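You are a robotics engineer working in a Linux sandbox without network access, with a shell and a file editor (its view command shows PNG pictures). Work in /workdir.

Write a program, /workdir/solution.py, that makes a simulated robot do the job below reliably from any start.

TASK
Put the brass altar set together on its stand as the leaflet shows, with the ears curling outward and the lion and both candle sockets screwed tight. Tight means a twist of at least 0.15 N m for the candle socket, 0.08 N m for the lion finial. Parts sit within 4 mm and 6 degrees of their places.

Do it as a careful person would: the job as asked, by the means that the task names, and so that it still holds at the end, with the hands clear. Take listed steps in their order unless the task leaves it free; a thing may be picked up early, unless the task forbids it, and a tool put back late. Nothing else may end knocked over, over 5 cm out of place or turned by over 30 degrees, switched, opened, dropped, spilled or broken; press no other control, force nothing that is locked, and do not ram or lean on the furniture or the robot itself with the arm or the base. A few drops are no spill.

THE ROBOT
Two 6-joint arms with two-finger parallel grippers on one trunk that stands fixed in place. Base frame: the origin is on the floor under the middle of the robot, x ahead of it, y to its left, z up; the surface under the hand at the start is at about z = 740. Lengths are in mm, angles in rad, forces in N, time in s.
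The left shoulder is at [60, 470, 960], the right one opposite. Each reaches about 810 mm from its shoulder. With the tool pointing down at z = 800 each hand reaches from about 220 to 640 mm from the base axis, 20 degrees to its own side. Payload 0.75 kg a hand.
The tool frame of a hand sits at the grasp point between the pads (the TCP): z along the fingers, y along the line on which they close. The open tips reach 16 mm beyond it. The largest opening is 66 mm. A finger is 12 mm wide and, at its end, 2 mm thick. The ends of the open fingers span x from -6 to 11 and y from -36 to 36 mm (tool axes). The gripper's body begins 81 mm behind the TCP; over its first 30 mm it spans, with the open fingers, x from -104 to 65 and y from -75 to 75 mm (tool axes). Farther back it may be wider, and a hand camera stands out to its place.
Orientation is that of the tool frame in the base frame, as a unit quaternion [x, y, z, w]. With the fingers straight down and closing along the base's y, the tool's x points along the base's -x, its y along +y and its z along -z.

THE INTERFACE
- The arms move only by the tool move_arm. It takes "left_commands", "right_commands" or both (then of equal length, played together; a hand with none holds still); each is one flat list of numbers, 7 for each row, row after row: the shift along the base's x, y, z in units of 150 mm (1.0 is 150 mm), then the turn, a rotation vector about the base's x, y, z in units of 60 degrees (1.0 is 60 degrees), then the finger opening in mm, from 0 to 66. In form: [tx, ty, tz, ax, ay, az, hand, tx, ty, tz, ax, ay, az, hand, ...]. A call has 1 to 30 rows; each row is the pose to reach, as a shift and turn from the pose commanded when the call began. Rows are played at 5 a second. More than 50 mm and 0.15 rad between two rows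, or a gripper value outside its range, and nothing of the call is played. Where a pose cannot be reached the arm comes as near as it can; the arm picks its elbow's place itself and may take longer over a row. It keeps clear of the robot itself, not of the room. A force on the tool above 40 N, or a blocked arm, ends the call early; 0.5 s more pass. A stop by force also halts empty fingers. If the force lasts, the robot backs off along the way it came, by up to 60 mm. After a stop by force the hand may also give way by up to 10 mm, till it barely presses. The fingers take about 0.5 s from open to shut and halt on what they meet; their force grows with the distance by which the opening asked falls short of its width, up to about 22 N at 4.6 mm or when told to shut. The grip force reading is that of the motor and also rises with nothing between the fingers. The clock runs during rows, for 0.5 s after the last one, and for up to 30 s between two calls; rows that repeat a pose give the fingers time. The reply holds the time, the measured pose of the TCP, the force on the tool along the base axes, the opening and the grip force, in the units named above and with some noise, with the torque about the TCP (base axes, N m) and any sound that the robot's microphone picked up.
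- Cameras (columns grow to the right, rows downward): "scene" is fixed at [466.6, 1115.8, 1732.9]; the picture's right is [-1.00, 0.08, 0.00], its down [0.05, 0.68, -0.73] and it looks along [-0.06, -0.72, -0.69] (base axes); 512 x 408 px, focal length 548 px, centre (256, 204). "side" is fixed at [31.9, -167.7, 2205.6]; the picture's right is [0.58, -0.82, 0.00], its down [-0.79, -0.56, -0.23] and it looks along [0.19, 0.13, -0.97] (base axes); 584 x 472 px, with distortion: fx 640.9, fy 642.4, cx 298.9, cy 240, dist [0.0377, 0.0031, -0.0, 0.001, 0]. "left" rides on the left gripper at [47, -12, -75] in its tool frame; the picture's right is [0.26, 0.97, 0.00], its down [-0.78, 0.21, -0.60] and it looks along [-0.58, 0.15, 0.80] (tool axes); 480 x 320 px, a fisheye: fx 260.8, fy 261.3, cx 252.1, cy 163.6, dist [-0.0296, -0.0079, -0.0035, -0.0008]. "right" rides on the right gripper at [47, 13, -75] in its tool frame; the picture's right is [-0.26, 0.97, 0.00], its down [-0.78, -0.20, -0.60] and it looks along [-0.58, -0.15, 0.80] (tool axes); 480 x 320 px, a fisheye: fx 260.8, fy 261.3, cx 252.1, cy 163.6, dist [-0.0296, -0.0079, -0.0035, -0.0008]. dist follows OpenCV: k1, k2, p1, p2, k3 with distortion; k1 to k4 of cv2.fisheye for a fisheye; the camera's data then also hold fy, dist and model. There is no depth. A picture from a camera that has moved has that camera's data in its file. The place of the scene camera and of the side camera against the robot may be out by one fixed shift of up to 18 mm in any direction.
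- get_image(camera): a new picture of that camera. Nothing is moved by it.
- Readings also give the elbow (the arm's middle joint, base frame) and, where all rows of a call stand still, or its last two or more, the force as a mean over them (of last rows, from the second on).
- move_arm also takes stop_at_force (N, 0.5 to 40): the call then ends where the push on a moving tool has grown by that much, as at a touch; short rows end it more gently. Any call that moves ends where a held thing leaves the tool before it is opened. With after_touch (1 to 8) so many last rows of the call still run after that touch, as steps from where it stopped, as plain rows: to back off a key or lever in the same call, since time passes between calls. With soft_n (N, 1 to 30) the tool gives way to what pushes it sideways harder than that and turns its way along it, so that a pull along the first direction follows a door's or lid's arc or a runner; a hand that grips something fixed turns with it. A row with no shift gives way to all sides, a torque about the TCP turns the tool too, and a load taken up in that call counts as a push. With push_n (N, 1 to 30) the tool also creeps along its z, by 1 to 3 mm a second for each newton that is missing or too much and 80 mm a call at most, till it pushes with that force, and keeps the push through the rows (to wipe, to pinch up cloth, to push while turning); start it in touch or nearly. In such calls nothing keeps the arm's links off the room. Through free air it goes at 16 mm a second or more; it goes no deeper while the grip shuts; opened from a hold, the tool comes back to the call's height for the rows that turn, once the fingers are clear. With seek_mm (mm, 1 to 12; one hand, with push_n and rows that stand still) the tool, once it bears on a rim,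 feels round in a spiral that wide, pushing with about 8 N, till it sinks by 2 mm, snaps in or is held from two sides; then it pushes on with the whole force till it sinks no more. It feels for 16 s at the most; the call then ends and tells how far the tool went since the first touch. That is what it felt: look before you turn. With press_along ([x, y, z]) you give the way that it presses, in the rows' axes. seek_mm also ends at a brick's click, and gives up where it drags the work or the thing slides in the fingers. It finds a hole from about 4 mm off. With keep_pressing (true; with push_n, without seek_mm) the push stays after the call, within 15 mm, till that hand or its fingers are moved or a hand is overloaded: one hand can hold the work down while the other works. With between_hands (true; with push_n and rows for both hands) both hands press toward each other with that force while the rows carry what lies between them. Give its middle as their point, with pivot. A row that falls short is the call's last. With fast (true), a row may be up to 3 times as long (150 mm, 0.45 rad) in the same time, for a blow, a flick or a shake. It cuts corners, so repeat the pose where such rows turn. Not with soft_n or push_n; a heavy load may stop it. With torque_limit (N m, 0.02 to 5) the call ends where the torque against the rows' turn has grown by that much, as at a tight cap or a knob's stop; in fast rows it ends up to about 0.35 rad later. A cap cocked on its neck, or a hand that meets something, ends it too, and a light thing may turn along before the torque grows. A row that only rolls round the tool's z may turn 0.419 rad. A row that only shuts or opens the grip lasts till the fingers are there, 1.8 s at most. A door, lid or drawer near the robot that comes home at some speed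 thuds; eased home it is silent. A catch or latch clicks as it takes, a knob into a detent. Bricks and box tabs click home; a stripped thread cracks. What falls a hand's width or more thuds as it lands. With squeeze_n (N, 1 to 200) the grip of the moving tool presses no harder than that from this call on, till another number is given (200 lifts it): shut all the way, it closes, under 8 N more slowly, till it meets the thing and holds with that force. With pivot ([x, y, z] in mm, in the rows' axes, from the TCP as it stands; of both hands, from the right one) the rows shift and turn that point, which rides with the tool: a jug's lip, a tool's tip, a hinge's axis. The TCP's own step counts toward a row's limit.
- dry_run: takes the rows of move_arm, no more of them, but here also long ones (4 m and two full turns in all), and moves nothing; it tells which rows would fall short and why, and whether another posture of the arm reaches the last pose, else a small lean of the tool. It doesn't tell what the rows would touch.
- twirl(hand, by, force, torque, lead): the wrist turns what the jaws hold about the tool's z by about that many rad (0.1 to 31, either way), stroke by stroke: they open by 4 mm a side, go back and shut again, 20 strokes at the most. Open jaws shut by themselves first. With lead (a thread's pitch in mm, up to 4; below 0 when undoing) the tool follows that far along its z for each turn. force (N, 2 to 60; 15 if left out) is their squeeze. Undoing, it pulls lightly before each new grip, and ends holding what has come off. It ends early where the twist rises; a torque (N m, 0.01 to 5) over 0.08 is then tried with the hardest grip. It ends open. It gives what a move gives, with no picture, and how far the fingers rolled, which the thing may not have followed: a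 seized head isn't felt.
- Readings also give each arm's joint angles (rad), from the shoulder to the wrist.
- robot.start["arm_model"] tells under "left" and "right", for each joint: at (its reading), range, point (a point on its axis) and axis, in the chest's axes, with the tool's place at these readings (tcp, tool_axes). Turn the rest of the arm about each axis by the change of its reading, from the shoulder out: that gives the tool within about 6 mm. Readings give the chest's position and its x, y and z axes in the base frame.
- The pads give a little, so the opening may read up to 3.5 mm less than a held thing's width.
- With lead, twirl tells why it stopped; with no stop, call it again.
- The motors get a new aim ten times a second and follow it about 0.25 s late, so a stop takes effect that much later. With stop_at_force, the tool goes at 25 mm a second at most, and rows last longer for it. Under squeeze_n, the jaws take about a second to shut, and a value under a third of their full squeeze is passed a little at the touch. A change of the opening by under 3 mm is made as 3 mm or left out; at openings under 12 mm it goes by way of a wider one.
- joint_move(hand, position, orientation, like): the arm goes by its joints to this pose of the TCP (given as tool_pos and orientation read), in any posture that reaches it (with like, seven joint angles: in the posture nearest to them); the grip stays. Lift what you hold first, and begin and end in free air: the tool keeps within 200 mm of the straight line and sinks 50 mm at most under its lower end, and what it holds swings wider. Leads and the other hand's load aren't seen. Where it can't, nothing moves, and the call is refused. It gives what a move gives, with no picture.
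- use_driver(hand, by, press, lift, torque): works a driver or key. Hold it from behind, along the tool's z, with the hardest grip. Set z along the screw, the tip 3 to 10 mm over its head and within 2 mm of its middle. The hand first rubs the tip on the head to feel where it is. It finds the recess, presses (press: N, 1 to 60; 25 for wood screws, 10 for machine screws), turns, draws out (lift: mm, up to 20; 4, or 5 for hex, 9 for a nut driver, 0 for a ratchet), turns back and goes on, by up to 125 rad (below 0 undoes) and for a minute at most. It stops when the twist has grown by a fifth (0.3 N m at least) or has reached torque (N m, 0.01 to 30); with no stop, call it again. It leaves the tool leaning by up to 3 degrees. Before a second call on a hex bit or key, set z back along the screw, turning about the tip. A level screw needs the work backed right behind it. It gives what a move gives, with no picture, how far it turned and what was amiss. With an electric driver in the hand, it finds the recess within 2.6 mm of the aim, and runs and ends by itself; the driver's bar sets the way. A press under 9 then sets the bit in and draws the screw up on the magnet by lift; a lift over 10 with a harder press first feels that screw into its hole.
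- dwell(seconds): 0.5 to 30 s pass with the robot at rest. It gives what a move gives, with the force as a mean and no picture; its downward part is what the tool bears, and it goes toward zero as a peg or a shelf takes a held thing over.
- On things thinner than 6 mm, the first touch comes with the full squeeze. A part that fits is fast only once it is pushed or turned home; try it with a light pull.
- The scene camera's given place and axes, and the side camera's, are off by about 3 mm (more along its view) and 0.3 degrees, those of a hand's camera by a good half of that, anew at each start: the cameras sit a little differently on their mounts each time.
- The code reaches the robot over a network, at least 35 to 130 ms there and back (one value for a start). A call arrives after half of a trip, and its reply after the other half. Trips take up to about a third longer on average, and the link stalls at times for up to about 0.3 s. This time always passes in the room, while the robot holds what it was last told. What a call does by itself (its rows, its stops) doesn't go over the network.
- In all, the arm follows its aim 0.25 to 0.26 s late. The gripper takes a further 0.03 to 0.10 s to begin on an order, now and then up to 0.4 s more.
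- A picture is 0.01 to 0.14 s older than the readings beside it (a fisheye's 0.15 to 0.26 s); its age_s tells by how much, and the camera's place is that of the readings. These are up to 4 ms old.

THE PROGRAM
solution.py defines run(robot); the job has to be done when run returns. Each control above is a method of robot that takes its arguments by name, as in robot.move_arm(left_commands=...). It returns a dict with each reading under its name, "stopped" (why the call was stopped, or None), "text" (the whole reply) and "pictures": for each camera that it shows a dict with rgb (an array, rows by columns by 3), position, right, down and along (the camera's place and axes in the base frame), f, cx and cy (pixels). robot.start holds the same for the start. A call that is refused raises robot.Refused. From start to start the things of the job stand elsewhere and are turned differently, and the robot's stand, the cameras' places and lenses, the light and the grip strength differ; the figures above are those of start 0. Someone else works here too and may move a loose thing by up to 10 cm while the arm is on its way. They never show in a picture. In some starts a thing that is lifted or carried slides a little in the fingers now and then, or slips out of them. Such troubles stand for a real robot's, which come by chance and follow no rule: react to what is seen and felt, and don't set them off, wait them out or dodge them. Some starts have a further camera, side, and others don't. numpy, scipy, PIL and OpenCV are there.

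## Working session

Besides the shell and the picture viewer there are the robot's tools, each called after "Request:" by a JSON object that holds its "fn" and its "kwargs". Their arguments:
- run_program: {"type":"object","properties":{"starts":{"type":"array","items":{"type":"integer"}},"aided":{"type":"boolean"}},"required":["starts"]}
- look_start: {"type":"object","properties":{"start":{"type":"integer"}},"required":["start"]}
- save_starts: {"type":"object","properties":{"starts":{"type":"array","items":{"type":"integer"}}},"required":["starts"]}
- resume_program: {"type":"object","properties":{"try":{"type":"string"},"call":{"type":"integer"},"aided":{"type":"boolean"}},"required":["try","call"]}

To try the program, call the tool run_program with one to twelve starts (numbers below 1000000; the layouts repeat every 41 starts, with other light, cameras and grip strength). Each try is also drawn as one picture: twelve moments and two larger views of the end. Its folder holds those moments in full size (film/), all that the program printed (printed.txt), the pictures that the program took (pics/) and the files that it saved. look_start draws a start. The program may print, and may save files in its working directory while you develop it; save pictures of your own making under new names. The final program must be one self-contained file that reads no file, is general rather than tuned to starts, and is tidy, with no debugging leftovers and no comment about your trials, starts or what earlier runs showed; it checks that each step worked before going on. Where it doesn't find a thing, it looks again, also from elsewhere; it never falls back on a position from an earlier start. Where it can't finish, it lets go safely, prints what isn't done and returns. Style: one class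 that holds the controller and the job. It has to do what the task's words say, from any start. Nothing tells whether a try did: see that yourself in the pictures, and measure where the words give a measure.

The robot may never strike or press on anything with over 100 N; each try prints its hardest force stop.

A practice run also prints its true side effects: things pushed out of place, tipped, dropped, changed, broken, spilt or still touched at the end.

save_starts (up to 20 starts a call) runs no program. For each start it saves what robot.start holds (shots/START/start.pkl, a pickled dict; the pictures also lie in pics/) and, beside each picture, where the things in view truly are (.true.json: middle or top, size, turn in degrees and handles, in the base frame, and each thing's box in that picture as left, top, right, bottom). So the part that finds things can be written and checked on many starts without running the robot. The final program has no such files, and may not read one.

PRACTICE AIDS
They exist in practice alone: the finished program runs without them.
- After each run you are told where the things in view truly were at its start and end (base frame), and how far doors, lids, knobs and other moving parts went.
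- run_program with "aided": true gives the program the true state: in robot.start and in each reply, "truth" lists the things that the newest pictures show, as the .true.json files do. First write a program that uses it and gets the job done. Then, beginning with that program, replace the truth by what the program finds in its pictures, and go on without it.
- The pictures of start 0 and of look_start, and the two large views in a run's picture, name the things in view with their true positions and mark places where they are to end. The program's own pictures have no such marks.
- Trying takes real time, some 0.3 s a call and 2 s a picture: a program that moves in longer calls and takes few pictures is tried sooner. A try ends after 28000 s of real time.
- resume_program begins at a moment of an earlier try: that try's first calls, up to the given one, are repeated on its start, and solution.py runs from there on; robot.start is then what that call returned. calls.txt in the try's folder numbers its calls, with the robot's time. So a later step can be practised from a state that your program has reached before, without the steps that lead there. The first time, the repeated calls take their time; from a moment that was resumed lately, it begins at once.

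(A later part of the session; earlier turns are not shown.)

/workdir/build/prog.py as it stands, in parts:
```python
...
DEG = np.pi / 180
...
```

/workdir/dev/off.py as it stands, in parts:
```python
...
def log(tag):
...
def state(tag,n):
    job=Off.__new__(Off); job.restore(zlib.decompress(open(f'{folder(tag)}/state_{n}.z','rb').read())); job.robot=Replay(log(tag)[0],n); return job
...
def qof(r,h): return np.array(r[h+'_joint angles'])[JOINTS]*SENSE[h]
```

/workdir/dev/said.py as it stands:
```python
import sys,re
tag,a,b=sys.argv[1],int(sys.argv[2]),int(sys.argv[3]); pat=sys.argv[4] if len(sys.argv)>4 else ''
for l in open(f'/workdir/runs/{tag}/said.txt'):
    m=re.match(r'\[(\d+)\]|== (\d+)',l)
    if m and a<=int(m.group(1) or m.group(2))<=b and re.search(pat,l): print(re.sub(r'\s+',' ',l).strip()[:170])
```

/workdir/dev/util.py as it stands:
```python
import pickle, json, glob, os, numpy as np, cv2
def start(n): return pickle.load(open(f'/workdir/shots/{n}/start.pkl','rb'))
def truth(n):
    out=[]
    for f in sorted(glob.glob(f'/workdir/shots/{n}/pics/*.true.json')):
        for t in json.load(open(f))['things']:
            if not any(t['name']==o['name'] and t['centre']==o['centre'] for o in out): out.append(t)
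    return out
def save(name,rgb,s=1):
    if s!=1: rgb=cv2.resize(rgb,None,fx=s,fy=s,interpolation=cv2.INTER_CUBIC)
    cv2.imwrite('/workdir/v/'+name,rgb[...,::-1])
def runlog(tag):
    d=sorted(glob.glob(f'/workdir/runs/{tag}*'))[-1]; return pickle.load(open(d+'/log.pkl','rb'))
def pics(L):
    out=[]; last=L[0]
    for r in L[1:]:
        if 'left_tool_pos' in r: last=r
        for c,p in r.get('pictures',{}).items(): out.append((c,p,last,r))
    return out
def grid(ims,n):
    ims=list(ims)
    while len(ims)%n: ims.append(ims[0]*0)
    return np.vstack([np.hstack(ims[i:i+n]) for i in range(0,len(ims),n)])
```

```bash
cd /workdir; cat src/g_work.py | sed -n 1,330p
```

```text
    # ------------------------------------------------------------ looking

    def survey(self):
        """Pictures of the whole table from both hands."""
        cams = []
        for arm, other in (self.arms, self.arms[::-1]):
            self.swing(other, [REST * MIRROR[other.hand]], opening=66)
            for q in SURVEY * MIRROR[arm.hand]:
                self.swing(arm, [q], opening=66)
                cams.append(self.picture(arm))
        return cams

    def study(self, cams):
        if not self.find_stand(cams):
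            raise RuntimeError("the stand isn't to be seen")
        self.search(cams)
        self.reabsorb(cams)
        self.search(cams)
        self.search(cams, split=True)
        self.map_room([self.pose_camera(cam) for cam in cams])

    def follow(self, cams, thing, reach):
        """Fits a thing to the last of these pictures. Where they bear it out clearly better after a shift within a
        reach, it is taken to have shifted. Notes how well they bear it out."""
        before, frame, start = self.belief(), PADS if thing.holder else pose(thing.T[:3, 3]), thing.T
        self.loosen([thing], 0.02 * SLIDE * bool(thing.holder) if reach is None else 0.07 * reach, frame)
        self.absorb(cams[-1], [thing])
        stay = thing.proof = self.borne_out(cams, thing)
        if reach is None or stay > (0.9 if thing.holder else 0.55):
            return
        best = self.belief()
        self.believe(before)
        carrier, shape = self.tool(thing.holder) if thing.holder else np.eye(4), thing.form.mesh
        poses = [best_pose([self.pose_camera(cam, thing) for cam in cams], shape, carrier @ start, carrier @ frame, reach,
                           self.rng, 5)[0]]
        poses += [raised(carrier @ start, share * reach[5]) for share in (-1.4, -0.9, -0.45, 0.5, 1.1) if reach[5] > 2]
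        poses += [carrier @ about(frame, pose(turn=(0, side * reach[1], 0))) @ start for side in (-0.5, 0.5) if thing.holder]
        for T in poses:
            self.believe(before)
            self.put(thing, inverse(carrier) @ T, np.minimum(0.2 * reach, spread(3, 1.5)), thing.holder, frame)
            for cam in cams:
                self.absorb(cam, [thing])
            proof = self.borne_out(cams, thing)
            if proof > max(stay + 0.1 + 0.13 / len(cams), thing.proof, 0.25):
                thing.proof, best = proof, self.belief()
        self.believe(best)
        if thing.proof > stay: self.say("shifted", thing.kind, round(stay, 2), round(thing.proof, 2), twist_of(inverse(frame) @ thing.T @ inverse(start) @ frame) / spread(1, 1))  # dev

    def look(self, arm, thing=None, reach=None, also=()):
        """Takes a picture and learns from it; a thing may be sought in it within a reach. A loose thing that several
        pictures in a row don't show has been moved."""
        cam = self.picture(arm)
        self.absorb(cam, [other for other in self.things if other is not thing])
        if thing:
            self.follow([*also, cam], thing, reach)
        for other in self.things:
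            if not (other is thing or other.lost or other.holder or other.seat or other.fit is None):
                other.missed = (other.missed + 1) * (other.fit < 0.15 and self.borne_out([cam], other) < 0.1)
                if other.missed > 2:
                    self.lose(other)
                    if other is self.stand:
                        raise RuntimeError("the stand has been moved")
        return cam

    def lose(self, thing):
        """Notes that a thing isn't where it was. The rack and what stands in it are lost together."""
        self.say("lost", thing.kind, thing.T[:3, 3])  # dev
        rack = self.rack
        racked = [rack] + [other for other in self.things[2:] if not (other.lost or other.holder or rack.lost)
                           and (abs(carry(inverse(rack.T), other.T[:3, 3])) < (100, 20, 12)).all()]
        for other in racked if any(thing is other for other in racked) else [thing]:
            other.lost = True
        self.unseat(thing)

    def seek(self, thing):
        """Looks for a lost thing round the place where it was last, then all over the table, and then closely at
        whatever shows its colour."""
        cams, free = [], [arm for arm in self.arms if not arm.held]

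        def seen_near(x, y):
            spot, lines = np.array([x, y, TABLE_Z + 20]), []
            for arm in sorted(free, key=lambda arm: length(SHOULDER[arm.hand][:3, 3] - spot)):
                self.park(self.other(arm))
                for steep in (1.0, 0.75, 0.75):
                    q = self.viewpoint(arm, [spot], lines[-2:], steep, 260.0)
                    if q is not None:
                        self.travel(arm, q, 66)
                        cams.append(self.look(arm))
                        lines.append(unit((spot - cams[-1].T[:3, 3]) * [1, 1, 0]))
                if self.found(cams, thing):
                    return True
            return False

        if thing.T[0, 3] and seen_near(*thing.T[:2, 3]):
            return
        for arm in free[::-1]:
            self.park(self.other(arm))
            for q in SURVEY * MIRROR[arm.hand]:
                if self.route(arm, q, 66)[0] > -8:
                    self.travel(arm, q, 66)
                    cams.append(self.look(arm))
            if self.found(cams, thing):
                return
        blobs = self.blobs([self.pose_camera(cam) for cam in cams], (np.bincount(thing.form.mesh.stuff).argmax(),), 7, False)
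        if not any(seen_near(*blob.middle) for blob in sorted(blobs, key=lambda blob: -len(blob.cells))[:4]):
            raise RuntimeError(f"the {thing.kind} isn't to be seen")

    def found(self, cams, thing):
        for split in (False, True):
            if cams and thing.lost:
                self.search(cams, split)
        if not thing.lost: self.say("found", thing.kind, thing.T[:3, 3], "lean", round(lean_of(thing.T) / DEG))  # dev
        return not thing.lost

    # ------------------------------------------------------------ taking and placing

    def move(self, arm, *goals, **options):
        """A straight move that has to get there."""
        stopped = self.line(arm, *goals, **options)
        if stopped or length(self.tool(arm)[:3, 3] - goals[-1][:3, 3]) > 9:
            raise RuntimeError(f"the {arm.hand} hand was stopped short")

    def settle(self, arm, target, within, tries=3):
        """Brings the tool to a pose, as closely as its readings tell."""
        for _ in range(tries):
            miss = twist_of(inverse(target) @ self.tool(arm))
            if length(miss[3:]) < within and length(miss[:3]) < 1.2 * within * DEG:
                break
            self.move(arm, target, speed=12.0)

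    def leave(self, arm):
        """Takes a hand out of the narrow place that it is in."""
        steps, arm.way_out = arm.way_out, []
        goals = list(itertools.accumulate(steps, lambda T, step: raised(T, *step), initial=self.tool(arm)))[1:]
        if goals:
            self.line(arm, *goals, speed=10.0)

    def reach_for(self, arm, thing, grasp, width, up):
        """Brings the open fingers round a thing, to the tool pose grasp in its frame, and looks at it on the way."""
        reach = spread((0, 0, 15 * (thing.form.turns < 3)), (12, 12, 0))
        reach = SLIDE if thing.holder else 0.3 * reach if thing.seat else reach
        known, back = self.where(thing), 35 if up else 45
        self.travel(arm, self.joints(arm, raised(known @ grasp, up, back)), opening_for(width))
        self.look(arm, thing, reach)
        self.say("near", thing.kind, round(thing.proof, 2), thing.fit and round(thing.fit, 2), "moved", twist_of(inverse(known) @ self.where(thing)) / spread(1, 1))  # dev
        if not thing.holder and thing.fit is not None and thing.proof + 0.5 * thing.fit < 0.35:
            self.lose(thing)
            raise RuntimeError(f"the {thing.kind} is no longer where it was")
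        self.settle(arm, raised(self.where(thing) @ grasp, up, back), 2.5)
        arm.way_out = [(up, back)]
        self.move(arm, self.where(thing) @ grasp, speed=10.0)
        self.look(arm, thing, 0.4 * reach)
        self.say("at", round(thing.proof, 2), "off", twist_of(inverse(self.where(thing) @ grasp) @ self.tool(arm)) / spread(1, 1))  # dev
        self.settle(arm, self.where(thing) @ grasp, 1.0, 2)

    def shut(self, arm, thing, hold):
        before = self.tool(arm)  # dev
        self.fingers(arm, 0)
        self.say("gap", arm.gap, "of", hold.width, "moved", twist_of(inverse(before) @ self.tool(arm))[3:])  # dev
        if not max(hold.width - 6, 0.4 * hold.width) < arm.gap < hold.width + 6.5:
            raise RuntimeError(f"the fingers missed the {thing.kind}")

    def take_over(self, arm, thing, hold):
        """Notes that a thing now rides in the fingers, which have centred it."""
        T = inverse(self.tool(arm)) @ self.where(thing)
        T = at(y=-carry(T, hold.point)[1]) @ T
        self.put(thing, T, spread((1.0, 1.5, 2.0), (0.8, 0.3, 0.6)), arm, pose(carry(T, hold.point)))
        arm.held, arm.hold, arm.misses = thing, hold, 0

    def unseat(self, thing):
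        if thing.seat:
            thing.seat.thing, thing.seat.done, thing.seat = None, False, None

    def pick(self, arm, thing, hold):
        costs, places = self.pick_costs(arm, thing)
        index = next(k for k, option in enumerate(thing.form.holds) if option is hold)
        grasp = inverse(thing.T) @ places[costs[index].argmin()] @ hold.T
        self.park(self.other(arm))
        self.shunned.append((thing, arm, hold))
        self.reach_for(arm, thing, grasp, hold.width, 35)
        self.shut(arm, thing, hold)
        self.take_over(arm, thing, hold)
        seat = thing.seat
        self.unseat(thing)
        arm.way_out = [((seat.rise if seat else 15) + 20, 0)]
        if seat and seat.snug:
            return self.release(arm, seat)
        self.leave(arm)
        self.look(arm, thing, SLIDE)
        self.say("held", round(thing.proof, 2), "in hand", twist_of(grasp @ thing.T) / spread(1, 1), "gap", arm.gap)  # dev
        self.shunned.pop()

    def slide(self, arm, thing, hold, turn, place):
        """Drags a thing to another place on the table, with most of its weight on the hand."""
        self.park(self.other(arm))
        self.shunned.append((thing, arm, hold))
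        self.reach_for(arm, thing, turn @ hold.T, hold.width, 35)
        self.shut(arm, thing, hold)
        start, grasp = self.tool(arm), inverse(thing.T) @ self.tool(arm)
        arm.press = -6.0 * thing.form.kg
        self.line(arm, raised(start, 2), raised(place @ grasp, 2), speed=8.0, learn=False)
        self.say("slid", twist_of(inverse(place) @ self.tool(arm) @ inverse(grasp)) / spread(1, 1), "F", arm.force, "gap", arm.gap)  # dev
        arm.press, end = 0.0, self.tool(arm)
        self.line(arm, raised(end, start[2, 3] - end[2, 3] - 1), speed=5.0, learn=False)
        self.fingers(arm, opening_for(hold.width))
        T, known = self.tool(arm) @ inverse(grasp), thing.T
        self.set_down(thing, at(*T[:2, 3], known[2, 3], yaw_of(T @ inverse(known))) @ pose(-known[:3, 3]) @ known, 4.0)
        self.leave(arm)
        self.look(arm, thing, spread((0, 0, 20), (15, 15, 0)))
        self.say("dragged", round(thing.proof, 2), twist_of(inverse(place) @ thing.T) / spread(1, 1))  # dev
        self.shunned.pop()

    def hand_over(self, arm, T, hold):
        """Holds a thing out at a pose, where the other hand takes it."""
        thing, taker = arm.held, self.other(arm)
        self.park(taker)
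        self.travel(arm, self.joints(arm, T @ inverse(thing.T)))
        self.look(arm, thing, SLIDE)
        self.settle(arm, T @ inverse(thing.T), 3.0)
        self.reach_for(taker, thing, hold.T, hold.width, 0)
        self.shut(taker, thing, hold)
        taker.way_out, arm.way_out, arm.held = [], [(0, 45)], None
        self.take_over(taker, thing, hold)
        self.fingers(arm, opening_for(arm.hold.width))
        self.look(arm, thing, SLIDE)
        self.leave(arm)
        self.look(taker, thing, SLIDE)
        self.say("taken", round(thing.proof, 2), "in hand", twist_of(hold.T @ thing.T) / spread(1, 1), "gap", taker.gap)  # dev

    def offset(self, thing, seat):
        """Where a thing's foot is against its seat, along the base's axes."""
        return self.where(thing)[:3, 3] - self.goal(seat)[:3, 3]

    def over(self, seat, thing, height):
        """The tool pose that has the held thing at a height over its seat."""
        return raised(self.goal(seat) @ seat.turn @ inverse(thing.T), height)

    def align(self, arm, seat, lines):
        """Brings the held thing just over its seat's mouth, while the other hand watches from the side, across
        the lines of sight that have been used."""
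        thing, viewer = arm.held, self.other(arm)
        self.look(arm, thing, SLIDE)
        self.settle(arm, self.over(seat, thing, seat.rise + 7), 1.5, 2)
        own = self.look(arm, thing)
        foot = self.where(thing)[:3, 3]
        points = [foot + 4 * UP, foot - 11 * UP, carry(self.where(thing), thing.form.mesh.middle)]
        lines += [] if lines else [unit(foot - own.T[:3, 3])]
        q = self.viewpoint(viewer, points, lines[-2:], 0.3) if seat.base else None
        if q is not None:
            self.travel(viewer, q, 66)
            before, proof = self.offset(thing, seat), thing.proof  # dev
            cam = self.look(viewer, thing, SLIDE, [own])
            lines.append(unit(foot - cam.T[:3, 3]))
            self.say("view", round(proof, 2), round(thing.proof, 2), length(foot - cam.T[:3, 3]).round(), "cos", (lines[-1] @ lines[0]).round(2), "changed", self.offset(thing, seat) - before)  # dev
        for attempt in range(6):
            self.move(arm, *(self.over(seat, thing, seat.rise + gap) for gap in (10, 3)), speed=5.0, rest=3)
            self.look(arm if q is None or attempt % 2 else viewer, thing)
            self.say("hover", self.offset(thing, seat) - seat.rise * UP, "lean", (lean_of(self.where(thing)) / DEG).round(1))  # dev
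            tilt = lean_of(inverse(self.goal(seat)) @ self.where(thing))
            if length(self.offset(thing, seat)[:2]) < seat.play * (1 + 0.1 * attempt) and tilt < (1.3 + 0.2 * attempt) * DEG:
                break

    def lower(self, arm, seat, height, speed):
        """Aims the held thing at a height over its seat, and returns the height that it is seen at."""
        thing = arm.held
        self.line(arm, self.over(seat, thing, height), speed=speed, learn=False)
        self.jog(seat)
        self.look(arm, thing, SLIDE)
        self.say("lowered", "off", self.offset(thing, seat), "lean", round(lean_of(self.where(thing)) / DEG, 1), "press", arm.press, "F", arm.force, "proof", round(thing.proof, 2))  # dev
        return self.offset(thing, seat)[2]

    def place(self, arm, seat):
        """Sets the held thing into its seat, or down on the table."""
        thing, lines, depth = arm.held, [], seat.rise - seat.rest
        seat.turn = self.turns_at(seat, thing)[self.seat_costs(arm, thing, seat, [self.grip_on(thing)])[0].argmin()]
        self.park(self.other(arm))
        self.travel(arm, self.joints(arm, self.over(seat, thing, seat.rise + 20)))
        for _ in range(4):
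            arm.way_out = [(max(25, seat.rise + 15), 0)]
            self.align(arm, seat, lines)
            height = self.lower(arm, seat, seat.rise - min(9, depth + 3), 3.0)
            if not seat.base or height < seat.rise - min(3, depth / 2):
                self.park(self.other(arm))
                if depth < 7 or seat.snug or any(self.lower(arm, seat, -push, 8.0) < push / 2 + 3 for push in (3, 8)):
                    return self.release(arm, seat)
            self.line(arm, self.over(seat, thing, seat.rise + 8), speed=6.0, learn=False)
        arm.way_out, arm.misses = [(20, 0)], arm.misses + 1
        raise RuntimeError(f"the {thing.kind} doesn't go in")

    def press_home(self, arm, seat):
        """Presses the held thing straight down into a snug seat, harder whenever it sticks."""
        height, arm.press = self.offset(arm.held, seat)[2], 4.0
        for _ in range(10):
            if height < 1.5 or arm.press > 25:
                break
            before, height = height, self.lower(arm, seat, max(height - 4, -2), 3.0)
            arm.press += 4.0 * (height > before - 2.5)
        arm.press = 0.0
        self.play(arm, arm.q[None], learn=False)
        if height > seat.rise - 3:
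            raise RuntimeError(f"the {arm.held.kind} doesn't go in")

    def release(self, arm, seat):
        """Leaves the held thing in the seat that it has entered, and checks that it sits."""
        thing = arm.held
        if seat.snug:
            self.press_home(arm, seat)
        self.let_go(arm, seat)
        arm.way_out = [(35, 35)]
        self.leave(arm)
        self.look(arm, thing, spread(6, 6))
        self.say("left", "off", twist_of(inverse(self.goal(seat) @ seat.turn) @ self.where(thing)) / spread(1, 1), "proof", round(thing.proof, 2))  # dev
        arm.way_out = [(seat.rise - 30, 0)] * (seat.rise > 30)
        self.leave(arm)
        if seat.base:
            seat.done = self.sits(seat, arm) and not thing.form.thread

    def put_aside(self, arm):
        """Lets go of a thing just over a free spot of the table, in the lowest attitude that the hand can manage."""
        thing, count = arm.held, 3000
        spots = self.rng.choice(self.spare_places(thing, 40)[:, :3, 3], count)
        poses = pose(spots, Rotation.from_quat(self.rng.normal(size=(count, 4))).as_rotvec())
        poses = raised(poses, TABLE_Z + 4 - carry(poses, thing.form.balls[:, :3])[..., 2].min(1))
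        costs = self.grip_costs(arm, thing, poses[None], [self.grip_on(thing)], 15, keep=400)[0, 0]
        if costs.min() == np.inf:
            raise RuntimeError(f"there is no place for the {thing.kind}")
        self.place(arm, spot_at(poses[np.argmin(costs + 0.1 * carry(poses, thing.form.mesh.middle)[:, 2])]))
        self.lose(thing)

    def let_go(self, arm, seat):
```

```bash
cd /workdir; cat src/g_work.py | sed -n 331,570p; cat dev/off.py
```

```text
        """Opens the fingers. A thing that is in its seat comes to rest there, within its play."""
        thing, T, doubt = arm.held, self.where(arm.held), spread(2, 1.5)
        if seat.base:
            offset = self.offset(thing, seat)
            shift = np.r_[offset[:2] / max(1, length(offset[:2]) / 1.5), max(offset[2], 0) if seat.snug else seat.rest]
            T = at(*self.goal(seat)[:3, 3] + shift, yaw_of(T))
            tilt = 1.5 if thing.kind in ("ear", "candle") else 0.2
            doubt = spread((tilt, tilt, 1.5 * (thing.form.turns < 3)), (0.9, 0.9, 0.4 + seat.snug))
            thing.seat, seat.thing, seat.turned = seat, thing, 0.0
        arm.held = None
        self.put(thing, T, doubt, frame=pose(T[:3, 3]))
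        self.jog(seat)
        self.fingers(arm, opening_for(arm.hold.width))

    def jog(self, seat):
        """Allows that the things under a seat have been pushed about in their play, together and singly."""
        bases = self.bases_of(seat)
        for base in bases:
            self.loosen([base], spread((0.03, 0.03, 0.2 * (base.form.turns < 3)), (0.2, 0.2, 0.03)))
        stack = sorted((base for base in bases if base.kind != "stand"), key=lambda base: base.T[2, 3])
        if stack:
            self.loosen(stack, spread((0.15, 0.15, 0.6 * (stack[0].form.turns < 3)), (0.5, 0.5, 0.03)))

    def sits(self, seat, arm):
        """Whether a part is seen to sit in its seat. In doubt, a hand looks at it from elsewhere."""
        thing, lines = seat.thing, []
        for _ in range(3):
            offset = self.offset(thing, seat)
            if thing.proof > 0.2 and length(offset[:2]) < 3.5 and offset[2] < seat.rest + 3 and lean_of(thing.T) < 5 * DEG:
                return True
            top = carry(thing.T, thing.form.mesh.V.max(0) * UP)
            q = self.viewpoint(arm, [top], lines, 0.5) if len(lines) < 2 else None
            if q is not None:
                self.travel(arm, q, 66)
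                lines.append(unit(top - self.look(arm, thing, spread(6, 6)).T[:3, 3]))
                self.say("checked", thing.kind, round(thing.proof, 2), self.offset(thing, seat), round(lean_of(thing.T) / DEG, 1))  # dev
        if thing.proof < 0.2:
            self.lose(thing)
        return False

    # ------------------------------------------------------------ screwing

    def turn(self, arm, axis, angle, speed, **options):
        """Turns the tool clockwise about an upright axis. Returns why it stopped and how far it turned."""
        start = self.tool(arm)
        way = self.joints(arm, about(axis, at(yaw=-np.linspace(0, angle, 60))) @ start)
        stopped = self.play(arm, self.paced(arm, np.unwrap(way, axis=0), speed), learn=False, **options)
        return stopped, (20 * DEG - yaw_of(self.tool(arm) @ inverse(start))) % (2 * np.pi) - 20 * DEG

    def stroke(self, arm, thing, span, drags, late, steps, need):
        """Turns a gripped part by up to an angle while pressing on it. Late on its thread it goes in small steps, so
        many at first and whenever the twist rises. Drags collects the wrist's twists while the part runs freely.
        Returns the angle, and whether the part took the twist that is needed."""
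        thread, axis, turned, twists, firm = thing.form.thread, pose(thing.T[:3, 3]), 0.0, [0.0, 0.0], False
        press = thread.press[0] + 3 * bool(steps)
        start = self.tool(arm)[2, 3]
        while span - turned > 3 * DEG and not firm:
            arm.press = min(press + 2 * sum(twist > 0.08 for twist in twists), thread.press[1])
            if steps:
                stopped, angle = self.turn(arm, axis, 3.5 * DEG, 12.0, rest=1)
            else:
                stopped, angle = self.turn(arm, axis, min(span - turned, 180 * DEG), 38.0, rest=1,
                                           torque_limit=0.07 if late else 0.2)
            along = -self.tool(arm)[:3, 2]
            turned += angle
            twists.append((arm.torque @ along - np.median(drags)) / along[2])
            firm = twists[-1] > 0.45 or np.mean(twists[-3:]) > need
            self.say("turned", round(turned / DEG), "twist", round(twists[-1], 2), "F", arm.force[2], "gap", arm.gap, "z", round(self.tool(arm)[2, 3] - axis[2, 3], 1))  # dev
            if (stopped and "torque" not in stopped or arm.gap < thread.holds[0].width - 5
                    or self.tool(arm)[2, 3] < start - 9):
                break
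            if not stopped and not steps and not late:
                drags.append(arm.torque @ along)
            steps = 3 if stopped or twists[-1] > 0.07 else max(steps - 1, 0)
        arm.press = 0.0
        self.play(arm, arm.q[None], learn=False, rest=1)
        return turned, firm

    def on_thread(self, seat):
        """Whether a part stands on its thread and, if it has been turned for a while, has gone down it."""
        if not (seat.thing and seat.thing.form.thread):
            return False
        offset = self.offset(seat.thing, seat)
        return length(offset[:2]) < 8 if offset[2] < seat.rest - 1 else length(offset[:2]) < 3.5 and seat.turned < 3

    def screw(self, seat):
        """Screws the part that stands on its thread down, stroke by stroke, until it takes a firm twist, and does so
        again with a new grip. Past the thread's end a whole candlestick turns along, which limits the twist."""
        thing, thread = seat.thing, seat.thing.form.thread
        arm, hold, yaws = self.best_stroke(seat)
        self.say("screw", arm.hand, "pitch", np.round(lean_of(hold.T @ DOWN) / DEG), "span", round((yaws[0] - yaws[-1]) / DEG))  # dev
        self.park(self.other(arm))
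        drags, firm, last, reach = [0.1], 0, None, spread((0, 0, 25 * (thing.form.turns < 3)), (2, 2, 2))
        limit = max(seat.turned, thread.turns) + 2
        while firm < 2:
            if seat.turned > limit or not self.on_thread(seat):
                raise RuntimeError(f"the {thing.kind} doesn't get tight")
            first = 0
            if thread.flats is not None:
                off = abs(wrap(yaws[:-6, None] - yaw_of(thing.T) - thread.flats, np.pi)).min(1)
                first = np.argmin(np.maximum(off, 8 * DEG) + 0.12 * (yaws[0] - yaws[:-6]))
            poses = pose(thing.T[:3, 3]) @ at(yaw=yaws) @ hold.T
            if last is not None:
                way = self.joints(arm, poses[first:max(last, first) + 1][::-1])
                self.swing(arm, way, 42.0)
                self.look(arm, thing, reach)
                self.say("stroke", "off", self.offset(thing, seat), "yaw", round(yaw_of(thing.T) / DEG), "total", round(seat.turned * 360), "proof", round(thing.proof, 2))  # dev
                self.settle(arm, pose(thing.T[:3, 3]) @ at(yaw=yaws[first]) @ hold.T, 1.2, 2)
            else:
                self.reach_for(arm, thing, inverse(thing.T) @ poses[first], hold.width + 2, 35)
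            self.shut(arm, thing, hold)
            height, beyond = self.offset(thing, seat)[2], seat.turned - thread.turns
            angle, took = self.stroke(arm, thing, yaws[first] - yaws[-1], drags, height < 1.7, 5 * (firm > 0 or beyond > 0),
                                      np.interp(beyond, (0, 0.3), FIRM))
            firm = firm * (angle < 50 * DEG or beyond > 0.1) + took
            self.fingers(arm, opening_for(hold.width + 2), 2)
            seat.turned += max(angle, 20 * DEG) / (2 * np.pi)
            last = min(first + int(angle / (5 * DEG)), len(yaws) - 1)
            thing.T = raised(thing.T, -min(angle / (2 * np.pi), max(height, 0))) @ at(yaw=-angle * (thing.form.turns < 3))
            self.loosen([thing], spread((0.2, 0.2, 8 * (thing.form.turns < 3)), (0.5, 0.5, 0.25)))
            self.jog(seat)
        self.leave(arm)
        self.look(arm, thing, reach)
        self.say("tight", "total", round(seat.turned * 360), "off", self.offset(thing, seat), "yaw", round(yaw_of(thing.T) / DEG))  # dev
        seat.done = self.sits(seat, arm) and self.offset(thing, seat)[2] < 2

    # ------------------------------------------------------------ the job

    def next_leg(self, seats):
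        """A thing for one of these seats, which are for one kind of part, and its first leg."""
        things = [thing for thing in self.all_of(seats[0].kind) if not (thing.seat and thing.seat.done or thing.lost)]
        legs = [[self.plan(thing, seat, relay=False) for seat in seats] for thing in things]
        pairings = [list(zip(range(len(things)), order)) for order in itertools.permutations(range(len(seats)))]
        pairs = min(pairings, key=lambda pairs: sum(min(legs[t][s].cost, 12) for t, s in pairs))
        t, s = min(pairs, key=lambda pair: (not things[pair[0]].holder, not things[pair[0]].seat,
                                            legs[pair[0]][pair[1]].cost))
        return things[t], self.plan(things[t], seats[s]) if legs[t][s].cost > RELAY_COST + 1.5 else legs[t][s]

    def carry_out(self, thing, leg):
        """Takes a thing along a leg of its way, unless it sits so in the fingers that the leg needs a new plan."""
        if leg.cost == np.inf and thing.holder:
            return self.put_aside(thing.holder)
        if leg.cost == np.inf:
            raise RuntimeError(f"no hand can bring the {thing.kind} to its place")
        self.say("leg", thing.kind, leg.arm.hand, "cost", round(leg.cost, 2), "pitch", np.round(lean_of(leg.hold.T @ DOWN) / DEG), "width", leg.hold.width, "swap" if hasattr(leg, "swap") else "slide" if hasattr(leg, "slide") else "relay" if leg.seat.base is None else "")  # dev
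        if hasattr(leg, "slide"):
            return self.slide(leg.arm, thing, leg.hold, *leg.slide)
        picked = not thing.holder
        if picked:
            self.pick(leg.arm, thing, leg.hold)
        if not thing.holder:
            return
        if hasattr(leg, "swap"):
            self.hand_over(leg.arm, *leg.swap)
        elif not picked or self.seat_costs(leg.arm, thing, leg.seat, [self.grip_on(thing)]).min() < leg.cost + 2:
            self.place(leg.arm, leg.seat)

    def hemmed_in(self):
        """A loose thing that the parts before it would put out of reach, and its leg to a better place."""
        for thing in self.things[2:]:
            if not (thing.lost or thing.seat or thing.kind == "ear"):
                last = max(k for k, seat in enumerate(self.seats) if seat.kind == thing.kind)
                ghosts = [entry for seat in self.seats[:last] if not seat.thing
                          for entry in placed(KINDS[seat.kind].solids, self.goal(seat))]
                with self.supposing(ghosts):
                    later = min((self.pick_costs(arm, thing)[0].min(1) + [hold.cost for hold in thing.form.holds]).min()
                                for arm in self.arms)
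                leg = self.plan(thing, None, ghosts=ghosts) if later > 4.5 and ghosts else None
                if leg and leg.cost < later + RELAY_COST:
                    return thing, leg
        return None

    def step(self):
        """Does the next piece of the job."""
        if self.room is None:
            return self.study(self.survey())
        kind = next(seat.kind for seat in self.seats if not seat.done)
        seats = [seat for seat in self.seats if seat.kind == kind and not seat.done]
        held = next((arm.held for arm in self.arms if arm.held), None)
        needed = {seat.kind for seat in self.seats if not seat.done}
        lost = [thing for thing in self.things if thing.lost and thing.kind in needed]
        loose = [seat for seat in seats if self.on_thread(seat)]
        self.mark(kind)  # dev
        if self.stand.lost:
            self.seek(self.stand)
        elif held:
            self.carry_out(*(self.next_leg(seats) if held.kind == kind else (held, self.plan(held, None))))
        elif lost:
            self.seek(lost[0])
        elif loose:
            self.screw(loose[0])
        else:
            self.carry_out(*(kind in ("burner", "foot") and self.hemmed_in() or self.next_leg(seats)))

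    def recover(self):
        """Brings the hands out of where something went wrong."""
        for arm in self.arms:
            arm.press = 0.0
            if not arm.held and arm.opening < 1:
                self.fingers(arm, opening_for(max(arm.gap, arm.hold.width if arm.hold else 0)))
            self.leave(arm)

    def attempt(self, action):
        """Gets the hands free and does something. Returns whether that went well."""
        try:
            self.recover()
            action()
            return True
        except (RuntimeError, self.robot.Refused) as mishap:
            print(f"Setback: {mishap}.")
            self.say("SETBACK", mishap)  # dev
            return False

    def stand_back(self):
        """Sets down what is still held and takes both hands away."""
        for arm in self.arms:
            while arm.held:
                self.carry_out(arm.held, self.plan(arm.held, None))
        for arm in self.arms:
            self.park(arm)

    def work(self):
        most, tries = 0, 0
        while tries < TRIES and not all(seat.done for seat in self.seats):
            self.attempt(self.step)
            done = sum(seat.done for seat in self.seats)
            most, tries = max(most, done), (tries + 1) * (done <= most)
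        if self.room is not None:
            any(self.attempt(self.stand_back) for _ in range(3))
        undone = [seat.kind for seat in self.seats if not seat.done]
        print("Not done: " + ", ".join(undone) + "." if undone else "The altar set is together.")


def run(robot):
    AltarJob(robot).work()
import sys; sys.path[:0]=['/workdir/build','/workdir/dev']
from prog import *
from util import save, grid, truth, start
import glob, zlib
exec(open('/workdir/dev/wrap.py').read().split('def run(')[0])
NAMES={'altar stand':'stand','candlestick foot':'foot','brass baluster':'baluster','wax catcher':'catcher','brass sleeve':'sleeve','altar candle':'candle','brass incense burner':'burner','burner ear':'ear','burner lid':'lid','candle socket':'socket','lion finial':'lion'}
def folder(tag): return sorted(glob.glob(f'/workdir/runs/{tag}*'),key=len)[0] if not os.path.isdir(f'/workdir/runs/{tag}') else f'/workdir/runs/{tag}'
def log(tag):
    calls={}; seen={}
    with open(folder(tag)+'/log.pkl','rb') as f:
        while True:
            try: r=pickle.load(f)
            except Exception: break
            if r[0]=='call': calls[r[1]]=r[2:]
            else: seen[r[1]]=r[2:]
    return calls,seen
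def unpack(r):
    r=dict(r); r['pictures']={c:{**p,'rgb':cv2.imdecode(p['rgb'],1)} for c,p in r['pictures'].items()}; return r
class Replay:
    Refused=RuntimeError
    def __init__(s,calls,count=0): s.calls=calls; s.count=count; s.start=unpack(calls[min(calls)][2]); s.clock=0
    def __getattr__(s,name):
        if name in('f','old'): raise AttributeError
        def call(**k):
            s.count+=1; assert s.calls[s.count][0]==name,(s.count,name); return unpack(s.calls[s.count][2])
        return call
class Off(Dev):
    def mark(s,*a): pass
def state(tag,n):
    job=Off.__new__(Off); job.restore(zlib.decompress(open(f'{folder(tag)}/state_{n}.z','rb').read())); job.robot=Replay(log(tag)[0],n); return job
def surveyed(tag):
    job=Off(Replay(log(tag)[0])); return job,job.survey()
def compare(job,tr):
    st=job.things[0]; ts=[t for t in tr if t['name']=='altar stand'][0]
    d=np.array(ts['centre'])[:2]-st.T[:2,3]; out=f'shift {d.round(1)} dyaw {wrap(ts["yaw"]-yaw_of(st.T)/DEG,180):.2f} '
    for t in job.things[1:]:
        if t.lost: out+=f' {t.kind}:LOST'; continue
        c=[x for x in tr if NAMES[x['name']]==t.kind]
        if not c: continue
        V=t.form.mesh.V; mid=carry(job.where(t),(V.min(0)+V.max(0))/2)
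        e=min((np.array(x['centre'])[:2]-mid[:2]-d for x in c),key=length)
        out+=f' {t.kind[:3]}:{length(e):.1f}'
    return out
def overlay(p,bodies,s=2,colors=None):
    cam=read_camera(p); im=cv2.resize(np.array(p['rgb']),None,fx=s,fy=s,interpolation=cv2.INTER_CUBIC)
    e=visible_edges(cam,bodies,range(len(bodies)),2.5)
    if e is not None:
        for (u,v),b in zip(e.uv,e.body):
            cv2.circle(im,(int((u+.5)*s*4),int((v+.5)*s*4)),2 if s<3 else 4,(0,255,0) if bodies[b][0] in FINGERS[:0] or any(bodies[b][0] is f for f in FINGERS) else (255,0,255),-1,shift=2)
    return im
def shot(L,n,s=2,before=False,plain=False):
    calls,seen=L; p=list(unpack(calls[n][2])['pictures'].values())[0]
    if plain or n not in seen: im=cv2.resize(np.array(p['rgb']),None,fx=s,fy=s,interpolation=cv2.INTER_CUBIC)
    else:
        hand,T,F,th=seen[n]
        im=overlay(p,list(zip(FINGERS*2,F))+[(KINDS[k].mesh,b if before else a) for k,b,a,fit,held in th if b is not None or not before],s)
    cv2.putText(im,str(n),(5,18),0,.6,(255,255,0),2); return im
def topview(job,s=4):
    h=(job.room<1).sum(2)*8; im=np.zeros(h.shape+(3,),np.uint8); im[...,1]=np.clip(job.bare,0,60)*1.5+30*(job.bare>0); im[...,0]=np.clip(h*0.7+60*(h>0),0,255)
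    im=cv2.resize(im,None,fx=s,fy=s,interpolation=cv2.INTER_NEAREST)
    for t in job.things:
        if t.lost: continue
        P=carry(job.where(t),t.form.mesh.V); uv=((P[:,:2]-GRID[0,0])/8+.5)[:,::-1]*s
        cv2.polylines(im,[cv2.convexHull(uv.astype(np.int32))],True,(255,255,0),1)
    return np.ascontiguousarray(im[::-1,::-1])
PAL=np.array([(0,0,0),(255,220,0),(120,60,20),(255,0,0),(255,170,140),(60,60,60),(0,160,160),(0,0,255)])
def classes(cam): return np.clip(np.tensordot(cam.stuff/255,PAL,(0,0)),0,255).astype(np.uint8)
import re
def notes(r): return [l[:220] for l in r['text'].split('\n') if not re.match(r'(left|right)(_| joints allow)|clock|chest',l)]
def qof(r,h): return np.array(r[h+'_joint angles'])[JOINTS]*SENSE[h]
```

```bash
cd /workdir; cat src/e_job.py | sed -n 1,250p
```

```text
from b_see import *
from d_parts import *

# ---------------------------------------------------------------- the controller and the job

ARM_DOUBT = np.r_[np.array([1.2, 0.6, 0.7, 3.2, 2.5, 3.0]) * DEG, spread((0.4, 0.5, 0.05), (7, 3.5, 1.2)),
                  spread(0.25, (1.5, 1.5, 2.8))]  # joints' zeros, the shoulder's mount, the camera's mount
ROUNDING = 0.032 * DEG  # of the joints' readings
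COUNTS = {"stand": 1, "rack": 1, "burner": 1, "ear": 2, "lid": 1, "lion": 1, "foot": 2, "baluster": 2, "catcher": 2,
          "sleeve": 2, "socket": 2, "candle": 2}
RELAY_COST = 2.5
TRIES = 10  # steps and setbacks for one part
HEAVY = 0.2  # kg
FIRM = 0.21, 0.15  # N m that count as tight: with a margin, and at the least
PADS = at(2.5, 0, 10)
SLIDE = spread((2, 15, 3), (7, 0.7, 7))  # how far a thing may shift between the pads
CELL = 4.0
GRID = np.stack(np.meshgrid(np.arange(100, 1000, CELL), np.arange(-700, 850, CELL), indexing="ij"), -1)


class AltarJob:
    """Holds what is known of the arms and the parts, moves the arms and does the job."""

    def __init__(self, robot):
        self.robot = robot
        self.rng = np.random.default_rng(1)
        self.arms = [Rec(hand=hand, span=np.arange(24) + 24 * i, error=np.zeros(24), held=None, hold=None,
                         read=np.zeros(6), opening=66.0, press=0.0, way_out=[], misses=0, trim=np.zeros(12),
                         trim_cov=np.diag(np.full(18, 0.07 * DEG) ** 2))
                     for i, hand in enumerate(HANDS)]
        kinds = [kind for kind, count in COUNTS.items() for _ in range(count)]
        self.things = [Rec(kind=kind, form=KINDS[kind], span=np.arange(6) + 48 + 6 * i, T=np.eye(4), holder=None,
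                           lost=True, seat=None, fit=None, proof=0.0, missed=0) for i, kind in enumerate(kinds)]
        self.cov = np.diag(np.r_[ARM_DOUBT, np.zeros(6), ARM_DOUBT, np.zeros(6), np.ones(6 * len(kinds))] ** 2)
        self.stand, self.rack = self.things[:2]
        self.seats = seats_on(self.stand)
        self.room, self.bare, self.ghosts, self.shunned = None, None, [], []
        self.note(robot.start)
        for arm in self.arms:
            arm.mount = inverse(self.tool(arm)) @ read_camera(robot.start["pictures"][arm.hand]).given
            self.forget_aim(arm)

    def all_of(self, kind):
        return [thing for thing in self.things if thing.kind == kind]

    # ------------------------------------------------------------ readings and motion

    def note(self, reply):
        """Keeps the readings of a reply. The tool's place refines the rounded joint angles."""
        for arm in self.arms:
            q = np.array(reply[arm.hand + "_joint angles"])[JOINTS] * SENSE[arm.hand]
            if abs(q - arm.read).max() > 0.04 * DEG:
                links = frames(SHOULDER[arm.hand], q)
                J = (adjoint(pose(-links[-1][:3, 3])) @ joint_twists(links))[3:]
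                miss = np.array(reply[arm.hand + "_tool_pos"]) - links[-1][:3, 3]
                arm.read, arm.q = q, q + J.T @ np.linalg.solve(J @ J.T + 1e5 * np.eye(3), miss)
                self.new_stance(arm)
            arm.gap, arm.squeeze = reply[arm.hand + "_finger_gap"], reply[arm.hand + "_grip_force"]
            arm.force = np.array(reply.get(arm.hand + "_mean force", reply[arm.hand + "_ft_force"]))
            arm.torque = np.array(reply[arm.hand + "_torque"])
        return reply

    def new_stance(self, arm):
        """Forgets what pictures have told of the rounding of an arm's readings."""
        span = arm.span[18:]
        arm.error[18:], self.cov[span], self.cov[:, span] = 0, 0, 0
        self.cov[span, span] = ROUNDING ** 2

    def links(self, arm, q=None, error=None):
        """Where the links truly are at these readings."""
        error = arm.error if error is None else error
        return frames(SHOULDER[arm.hand] @ nudge(error[6:12]), (arm.q if q is None else q) + error[:6] + error[18:])

    def tool(self, arm, q=None):
        return self.links(arm, q)[-1]

    def joints(self, arm, T):
        """The readings at which the tool truly has these poses."""
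        return joints_for(inverse(SHOULDER[arm.hand] @ nudge(arm.error[6:12])) @ T, 1) - arm.error[:6]

    def where(self, thing):
        return thing.T if thing.holder is None else self.tool(thing.holder) @ thing.T

    def give(self, arm, q):
        """How far the joints sag at these angles, and how far they trail their aim when they slide."""
        torques = weight_torques(q, (arm.held.form.kg if arm.held else 0.0) - arm.press / 9.81)
        return SAG * torques + arm.trim[:6], np.maximum(friction_band(torques) + arm.trim[6:], 0.03 * DEG)

    def aimed(self, arm):
        """The joint angles that the motors aim at."""
        options = [joints_for(inverse(SHOULDER[arm.hand]) @ arm.aim, flip) for flip in (1, -1)]
        q = min(options, key=lambda option: abs(option - arm.q).sum())
        swing = q[3] - arm.q[3] if abs(arm.q[4]) < 8 * DEG else 0.0
        return q + np.array([0, 0, 0, -1, 0, 1]) * swing

    def send(self, arm, aims, opening=None, **options):
        """Plays tool poses, as the robot reckons them, row by row. Returns why it stopped, if it did."""
        arm.opening = arm.opening if opening is None else float(np.clip(opening, 0, 66))
        for first in range(0, len(aims), 30):
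            chunk = aims[first:first + 30]
            rows = np.c_[(chunk[:, :3, 3] - arm.aim[:3, 3]) / 150,
                         twist_of(chunk @ inverse(arm.aim))[:, :3] / (60 * DEG), np.full(len(chunk), arm.opening)]
            reply = self.note(self.robot.move_arm(**{arm.hand + "_commands": rows.ravel().tolist()}, **options))
            arm.aim = chunk[-1]
            if reply["stopped"] or "out of reach" in reply["text"]:
                self.forget_aim(arm)
                self.say("stopped:", (reply["stopped"] or reply["text"].split("out of reach")[1])[:90])  # dev
                if arm.held and "left the tool" in reply["text"]:
                    self.note(self.robot.dwell(seconds=1.0))
                self.check_grip(arm)
                return reply["stopped"] or "out of reach"
        self.check_grip(arm)
        return None

    def check_grip(self, arm):
        thing = arm.held
        if thing and arm.gap < 0.3 * arm.hold.width:
            thing.T, thing.holder, thing.lost, arm.held = self.where(thing), None, True, None
            raise RuntimeError(f"the {thing.kind} slipped out of the fingers")

    def forget_aim(self, arm):
        """After a call that moved the aim by itself, takes it to be where the arm would rest as it stands."""
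        arm.press = 0.0
        arm.aim = frames(SHOULDER[arm.hand], arm.q - self.give(arm, arm.q)[0])[-1]
        arm.trim_cov[12:, 12:] += np.diag(spread(1.0, 5.0) ** 2)

    def play(self, arm, path, opening=None, learn=True, rest=2, **options):
        """Takes the joints through rows of angles, aiming past them by their sag and friction."""
        path = np.r_[arm.q[None], path]
        sag, band = self.give(arm, path)
        sides = [np.clip((self.aimed(arm) - arm.q + sag[0]) / band[0], -1, 1)]
        for step in np.diff(path, axis=0):
            sides.append(np.clip(sides[-1] + step / (0.07 * DEG), -1, 1))
        aims = frames(SHOULDER[arm.hand], (path - sag + np.array(sides) * band)[1:])[-1]
        starts = np.r_[arm.aim[None], aims[:-1]]
        steps = twist_of(inverse(starts) @ aims)
        counts = 1 + np.maximum(length(steps[:, :3]) / 0.145, length(steps[:, 3:]) / 48).astype(int)
        rows = [between(start, aim, np.arange(1, n + 1) / n) for start, aim, n in zip(starts, aims, counts)]
        stopped = self.send(arm, np.concatenate(rows + [aims[[-1] * rest]]), opening, **options)
        arm.trim_cov[:6, :6] += np.diag(np.minimum(0.002 * abs(path[-1] - path[0]) + 0.005 * DEG, 0.07 * DEG) ** 2)
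        if learn and not stopped and abs(arm.q - path[-1]).max() < 5 * DEG:
            sliding = (abs(sides[-1]) > 0.99) & (abs(path[-1] - path[max(0, len(path) - 4)]) > 0.25 * DEG)
            self.learn(arm, arm.q - path[-1], sides[-1], np.where(sliding, 0.04 * DEG, 0.6 * band[-1]))
        return stopped

    def learn(self, arm, miss, sides, loose):
        """Corrects the joints' sag and friction, and the aim that the robot holds, by how far a move missed."""
        links = frames(SHOULDER[arm.hand], arm.q)
        J = adjoint(pose(-links[-1][:3, 3])) @ joint_twists(links)
        J[:3] = links[-1][:3, :3].T @ J[:3]
        spill = np.linalg.pinv(J)
        H = np.c_[np.eye(6), -np.diag(sides), spill]
        noise = spill * spread(0.13, 0.45) ** 2 @ spill.T + np.diag(loose ** 2)
        gain = arm.trim_cov @ H.T @ np.linalg.inv(H @ arm.trim_cov @ H.T + noise)
        change = gain @ miss
        arm.trim, arm.aim = arm.trim + change[:12], pose(change[15:]) @ arm.aim @ pose(turn=change[12:15])
        arm.trim_cov -= gain @ H @ arm.trim_cov

    def paced(self, arm, way, speed):
        """Rows along a dense way of joint angles, at a speed in mm a row, eased at both ends."""
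        poses = self.tool(arm, way)
        moves = twist_of(inverse(poses[:-1]) @ poses[1:])
        effort = np.max([length(moves[:, 3:]), 310 * length(moves[:, :3]), 200 * abs(np.diff(way, axis=0)).max(1)], 0)
        marks = np.r_[0, np.cumsum(effort + 1e-6)]
        count = 1
        while True:
            pace = np.minimum(np.minimum(0.4 * np.arange(1, count + 1), 0.2 * np.arange(count, 0, -1) ** 1.5), 1)
            if pace.sum() * speed >= marks[-1]:
                spots = np.cumsum(pace) / pace.sum() * marks[-1]
                return np.stack([np.interp(spots, marks, column) for column in way.T], -1)
            count += 1

    def line(self, arm, *goals, speed=20.0, **options):
        """Takes the tool straight from each true pose to the next."""
        poses = [between(*ends, np.linspace(0, 1, 25)) for ends in zip((self.tool(arm), *goals), goals)]
        way = np.unwrap(self.joints(arm, np.concatenate(poses)), axis=0)
        return self.play(arm, self.paced(arm, np.clip(way, LOWER, UPPER), speed), **options)

    def swing(self, arm, stops, speed=36.0, **options):
        """Takes the joints straight from each set of angles to the next."""
        stops = np.array([arm.q, *stops])
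        marks = np.linspace(0, len(stops) - 1, 60 * len(stops))
        way = np.stack([np.interp(marks, np.arange(len(stops)), column) for column in stops.T], -1)
        stopped = self.play(arm, self.paced(arm, way, speed), **options)
        if not stopped and abs(arm.q - stops[-1]).max() > 25 * DEG:
            self.say("REPOSE", arm.q / DEG, stops / DEG)  # dev
            self.repose(arm, stops[-1])
        return stopped

    def repose(self, arm, q):
        """Goes to these joint angles where rows have left the wrist in another posture."""
        T, like = frames(SHOULDER[arm.hand], q)[-1], np.zeros(7)
        like[JOINTS] = q * SENSE[arm.hand]
        try:
            self.note(self.robot.joint_move(hand=arm.hand, position=T[:3, 3].tolist(), like=like.tolist(),
                                            orientation=Rotation.from_matrix(T[:3, :3]).as_quat().tolist()))
        except self.robot.Refused:
            return
        arm.aim = T
        self.play(arm, q[None], learn=False, rest=2)

    def fingers(self, arm, opening, rows=3, **options):
        return self.send(arm, arm.aim[None].repeat(rows, 0), opening, **options)

    # ------------------------------------------------------------ the filter

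    def picture(self, arm):
        cam = read_camera(self.robot.get_image(camera=arm.hand)["pictures"][arm.hand])
        links = frames(SHOULDER[arm.hand], arm.q)
        J = adjoint(inverse(links[-1])) @ joint_twists(links) / spread(0.03, 0.1)[:, None]
        miss = twist_of(inverse(links[-1]) @ cam.given @ inverse(arm.mount)) / spread(0.03, 0.1)
        arm.q = arm.q + np.linalg.solve(J.T @ J + np.eye(6) / (0.05 * DEG) ** 2, J.T @ miss)
        cam.arm, cam.stances = arm, [Rec(arm=a, q=a.q, gap=a.gap, read=a.read) for a in (arm, self.other(arm))]
        return self.pose_camera(cam)

    def pose_camera(self, cam, without=None):
        """Gives a picture its camera's true pose, and the bodies that may hide something in it."""
        tools = [self.tool(stance.arm, stance.q) for stance in cam.stances]
        cam.T = tools[0] @ cam.arm.mount @ nudge(cam.arm.error[12:18])
        back = inverse(cam.T)
        cam.bodies = [(finger, back @ tool @ at(y=side * stance.gap / 2))
                      for tool, stance in zip(tools, cam.stances) for finger, side in zip(FINGERS, (1, -1))]
        cam.bodies += [(t.form.mesh, back @ self.where(t)) for t in self.things if not t.lost and t is not without]
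        return cam

    def put(self, thing, T, doubt, holder=None, frame=None):
        """Sets a thing's pose, in the base frame or in a tool's, and the doubt of it in a frame."""
        frame = pose(carry(T, thing.form.mesh.middle * UP)) if frame is None else frame
        A = adjoint(inverse(T) @ frame) * doubt
        self.cov[thing.span], self.cov[:, thing.span] = 0, 0
        self.cov[np.ix_(thing.span, thing.span)] = A @ A.T + 1e-12 * np.eye(6)
        thing.T, thing.holder, thing.lost, thing.missed = T, holder, False, 0

    def loosen(self, things, doubt, frame=None):
        """Allows that some things have moved a little as one, in a frame or about the foot of the first."""
        frame = pose(things[0].T[:3, 3]) if frame is None else frame
        A = np.concatenate([adjoint(inverse(thing.T) @ frame) * doubt for thing in things])
        span = np.concatenate([thing.span for thing in things])
        self.cov[np.ix_(span, span)] += A @ A.T

    def belief(self):
        return self.cov.copy(), [arm.error.copy() for arm in self.arms], [(thing.T, thing.fit) for thing in self.things]

    def believe(self, belief):
        self.cov = belief[0].copy()
        for arm, error in zip(self.arms, belief[1]):
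            arm.error = error.copy()
        for thing, entry in zip(self.things, belief[2]):
            thing.T, thing.fit = entry
```

```bash
cd /workdir; export OMP_NUM_THREADS=1; cat > dev/lw.py <<'E'
from off import *
job=state('024_start1',63)
print([ (a.hand,a.held and a.held.kind,np.round(a.q/DEG)) for a in job.arms])
arm=job.arms[0] if job.arms[0].held else job.arms[1]
calls,seen=log('024_start1')
for n in range(63,90):
    print(n,calls[n][0],np.round(qof(calls[n][2],'left')/DEG),np.round(qof(calls[n][2],'right')/DEG),calls[n][2]['left_finger_gap'],calls[n][2]['right_finger_gap'])
E
cd dev; python lw.py; python said.py 024_start1 60 90
```

```text
[('left', None, array([ -5.,  49.,  64., -69.,  68., 103.])), ('right', None, array([-10., -48., 118.,  -0., 100.,  -0.]))]
[62] dragged 0.7 [ 0.05 -0.01 -3.09 -3.35 -22.38 0.06]
== 62 t=155 cpu=41 burner
[62] leg burner left cost 4.24 pitch 55.0 width 56
[63] SETBACK row 27 steps farther than a row can; nothing moved
== 63 t=155 cpu=42 burner
[63] leg burner left cost 4.94 pitch 55.0 width 56
[66] near burner 0.71 0.85 moved [ 0.03 -0.02 0.04 0.29 0.07 0.03]
[69] at 0.63 off [ 0.39 -0.01 0.37 -1.27 0.93 -0.14]
[71] gap 55.6 of 56 moved [ 1.72 -2.14 -0.18]
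[73] held 0.65 in hand [-0.45 0.3 -0.41 -0.96 -0.78 -0.73] gap 55.6
[77] shifted burner -0.06 0.34 [-1.97 19.7 -3.07 0.08 -0.42 6.54]
[82] view 0.55 0.27 211.0 cos 0.23 changed [-0.09 -0.36 -0.36]
[84] hover [-0.33 1.13 0.74] lean 0.3
[86] lowered off [-0.19 -0.32 0.5 2.5 0.34 7.46] F [2.64 0.35 7. ] proof 0.59Traceback (most recent call last):
  File "/workdir/dev/lw.py", line 7, in <module>
    print(n,calls[n][0],np.round(qof(calls[n][2],'left')/DEG),np.round(qof(calls[n][2],'right')/DEG),calls[n][2]['left_finger_gap'],calls[n][2]['right_finger_gap'])
            ~~~~~^^^
KeyError: 63
```

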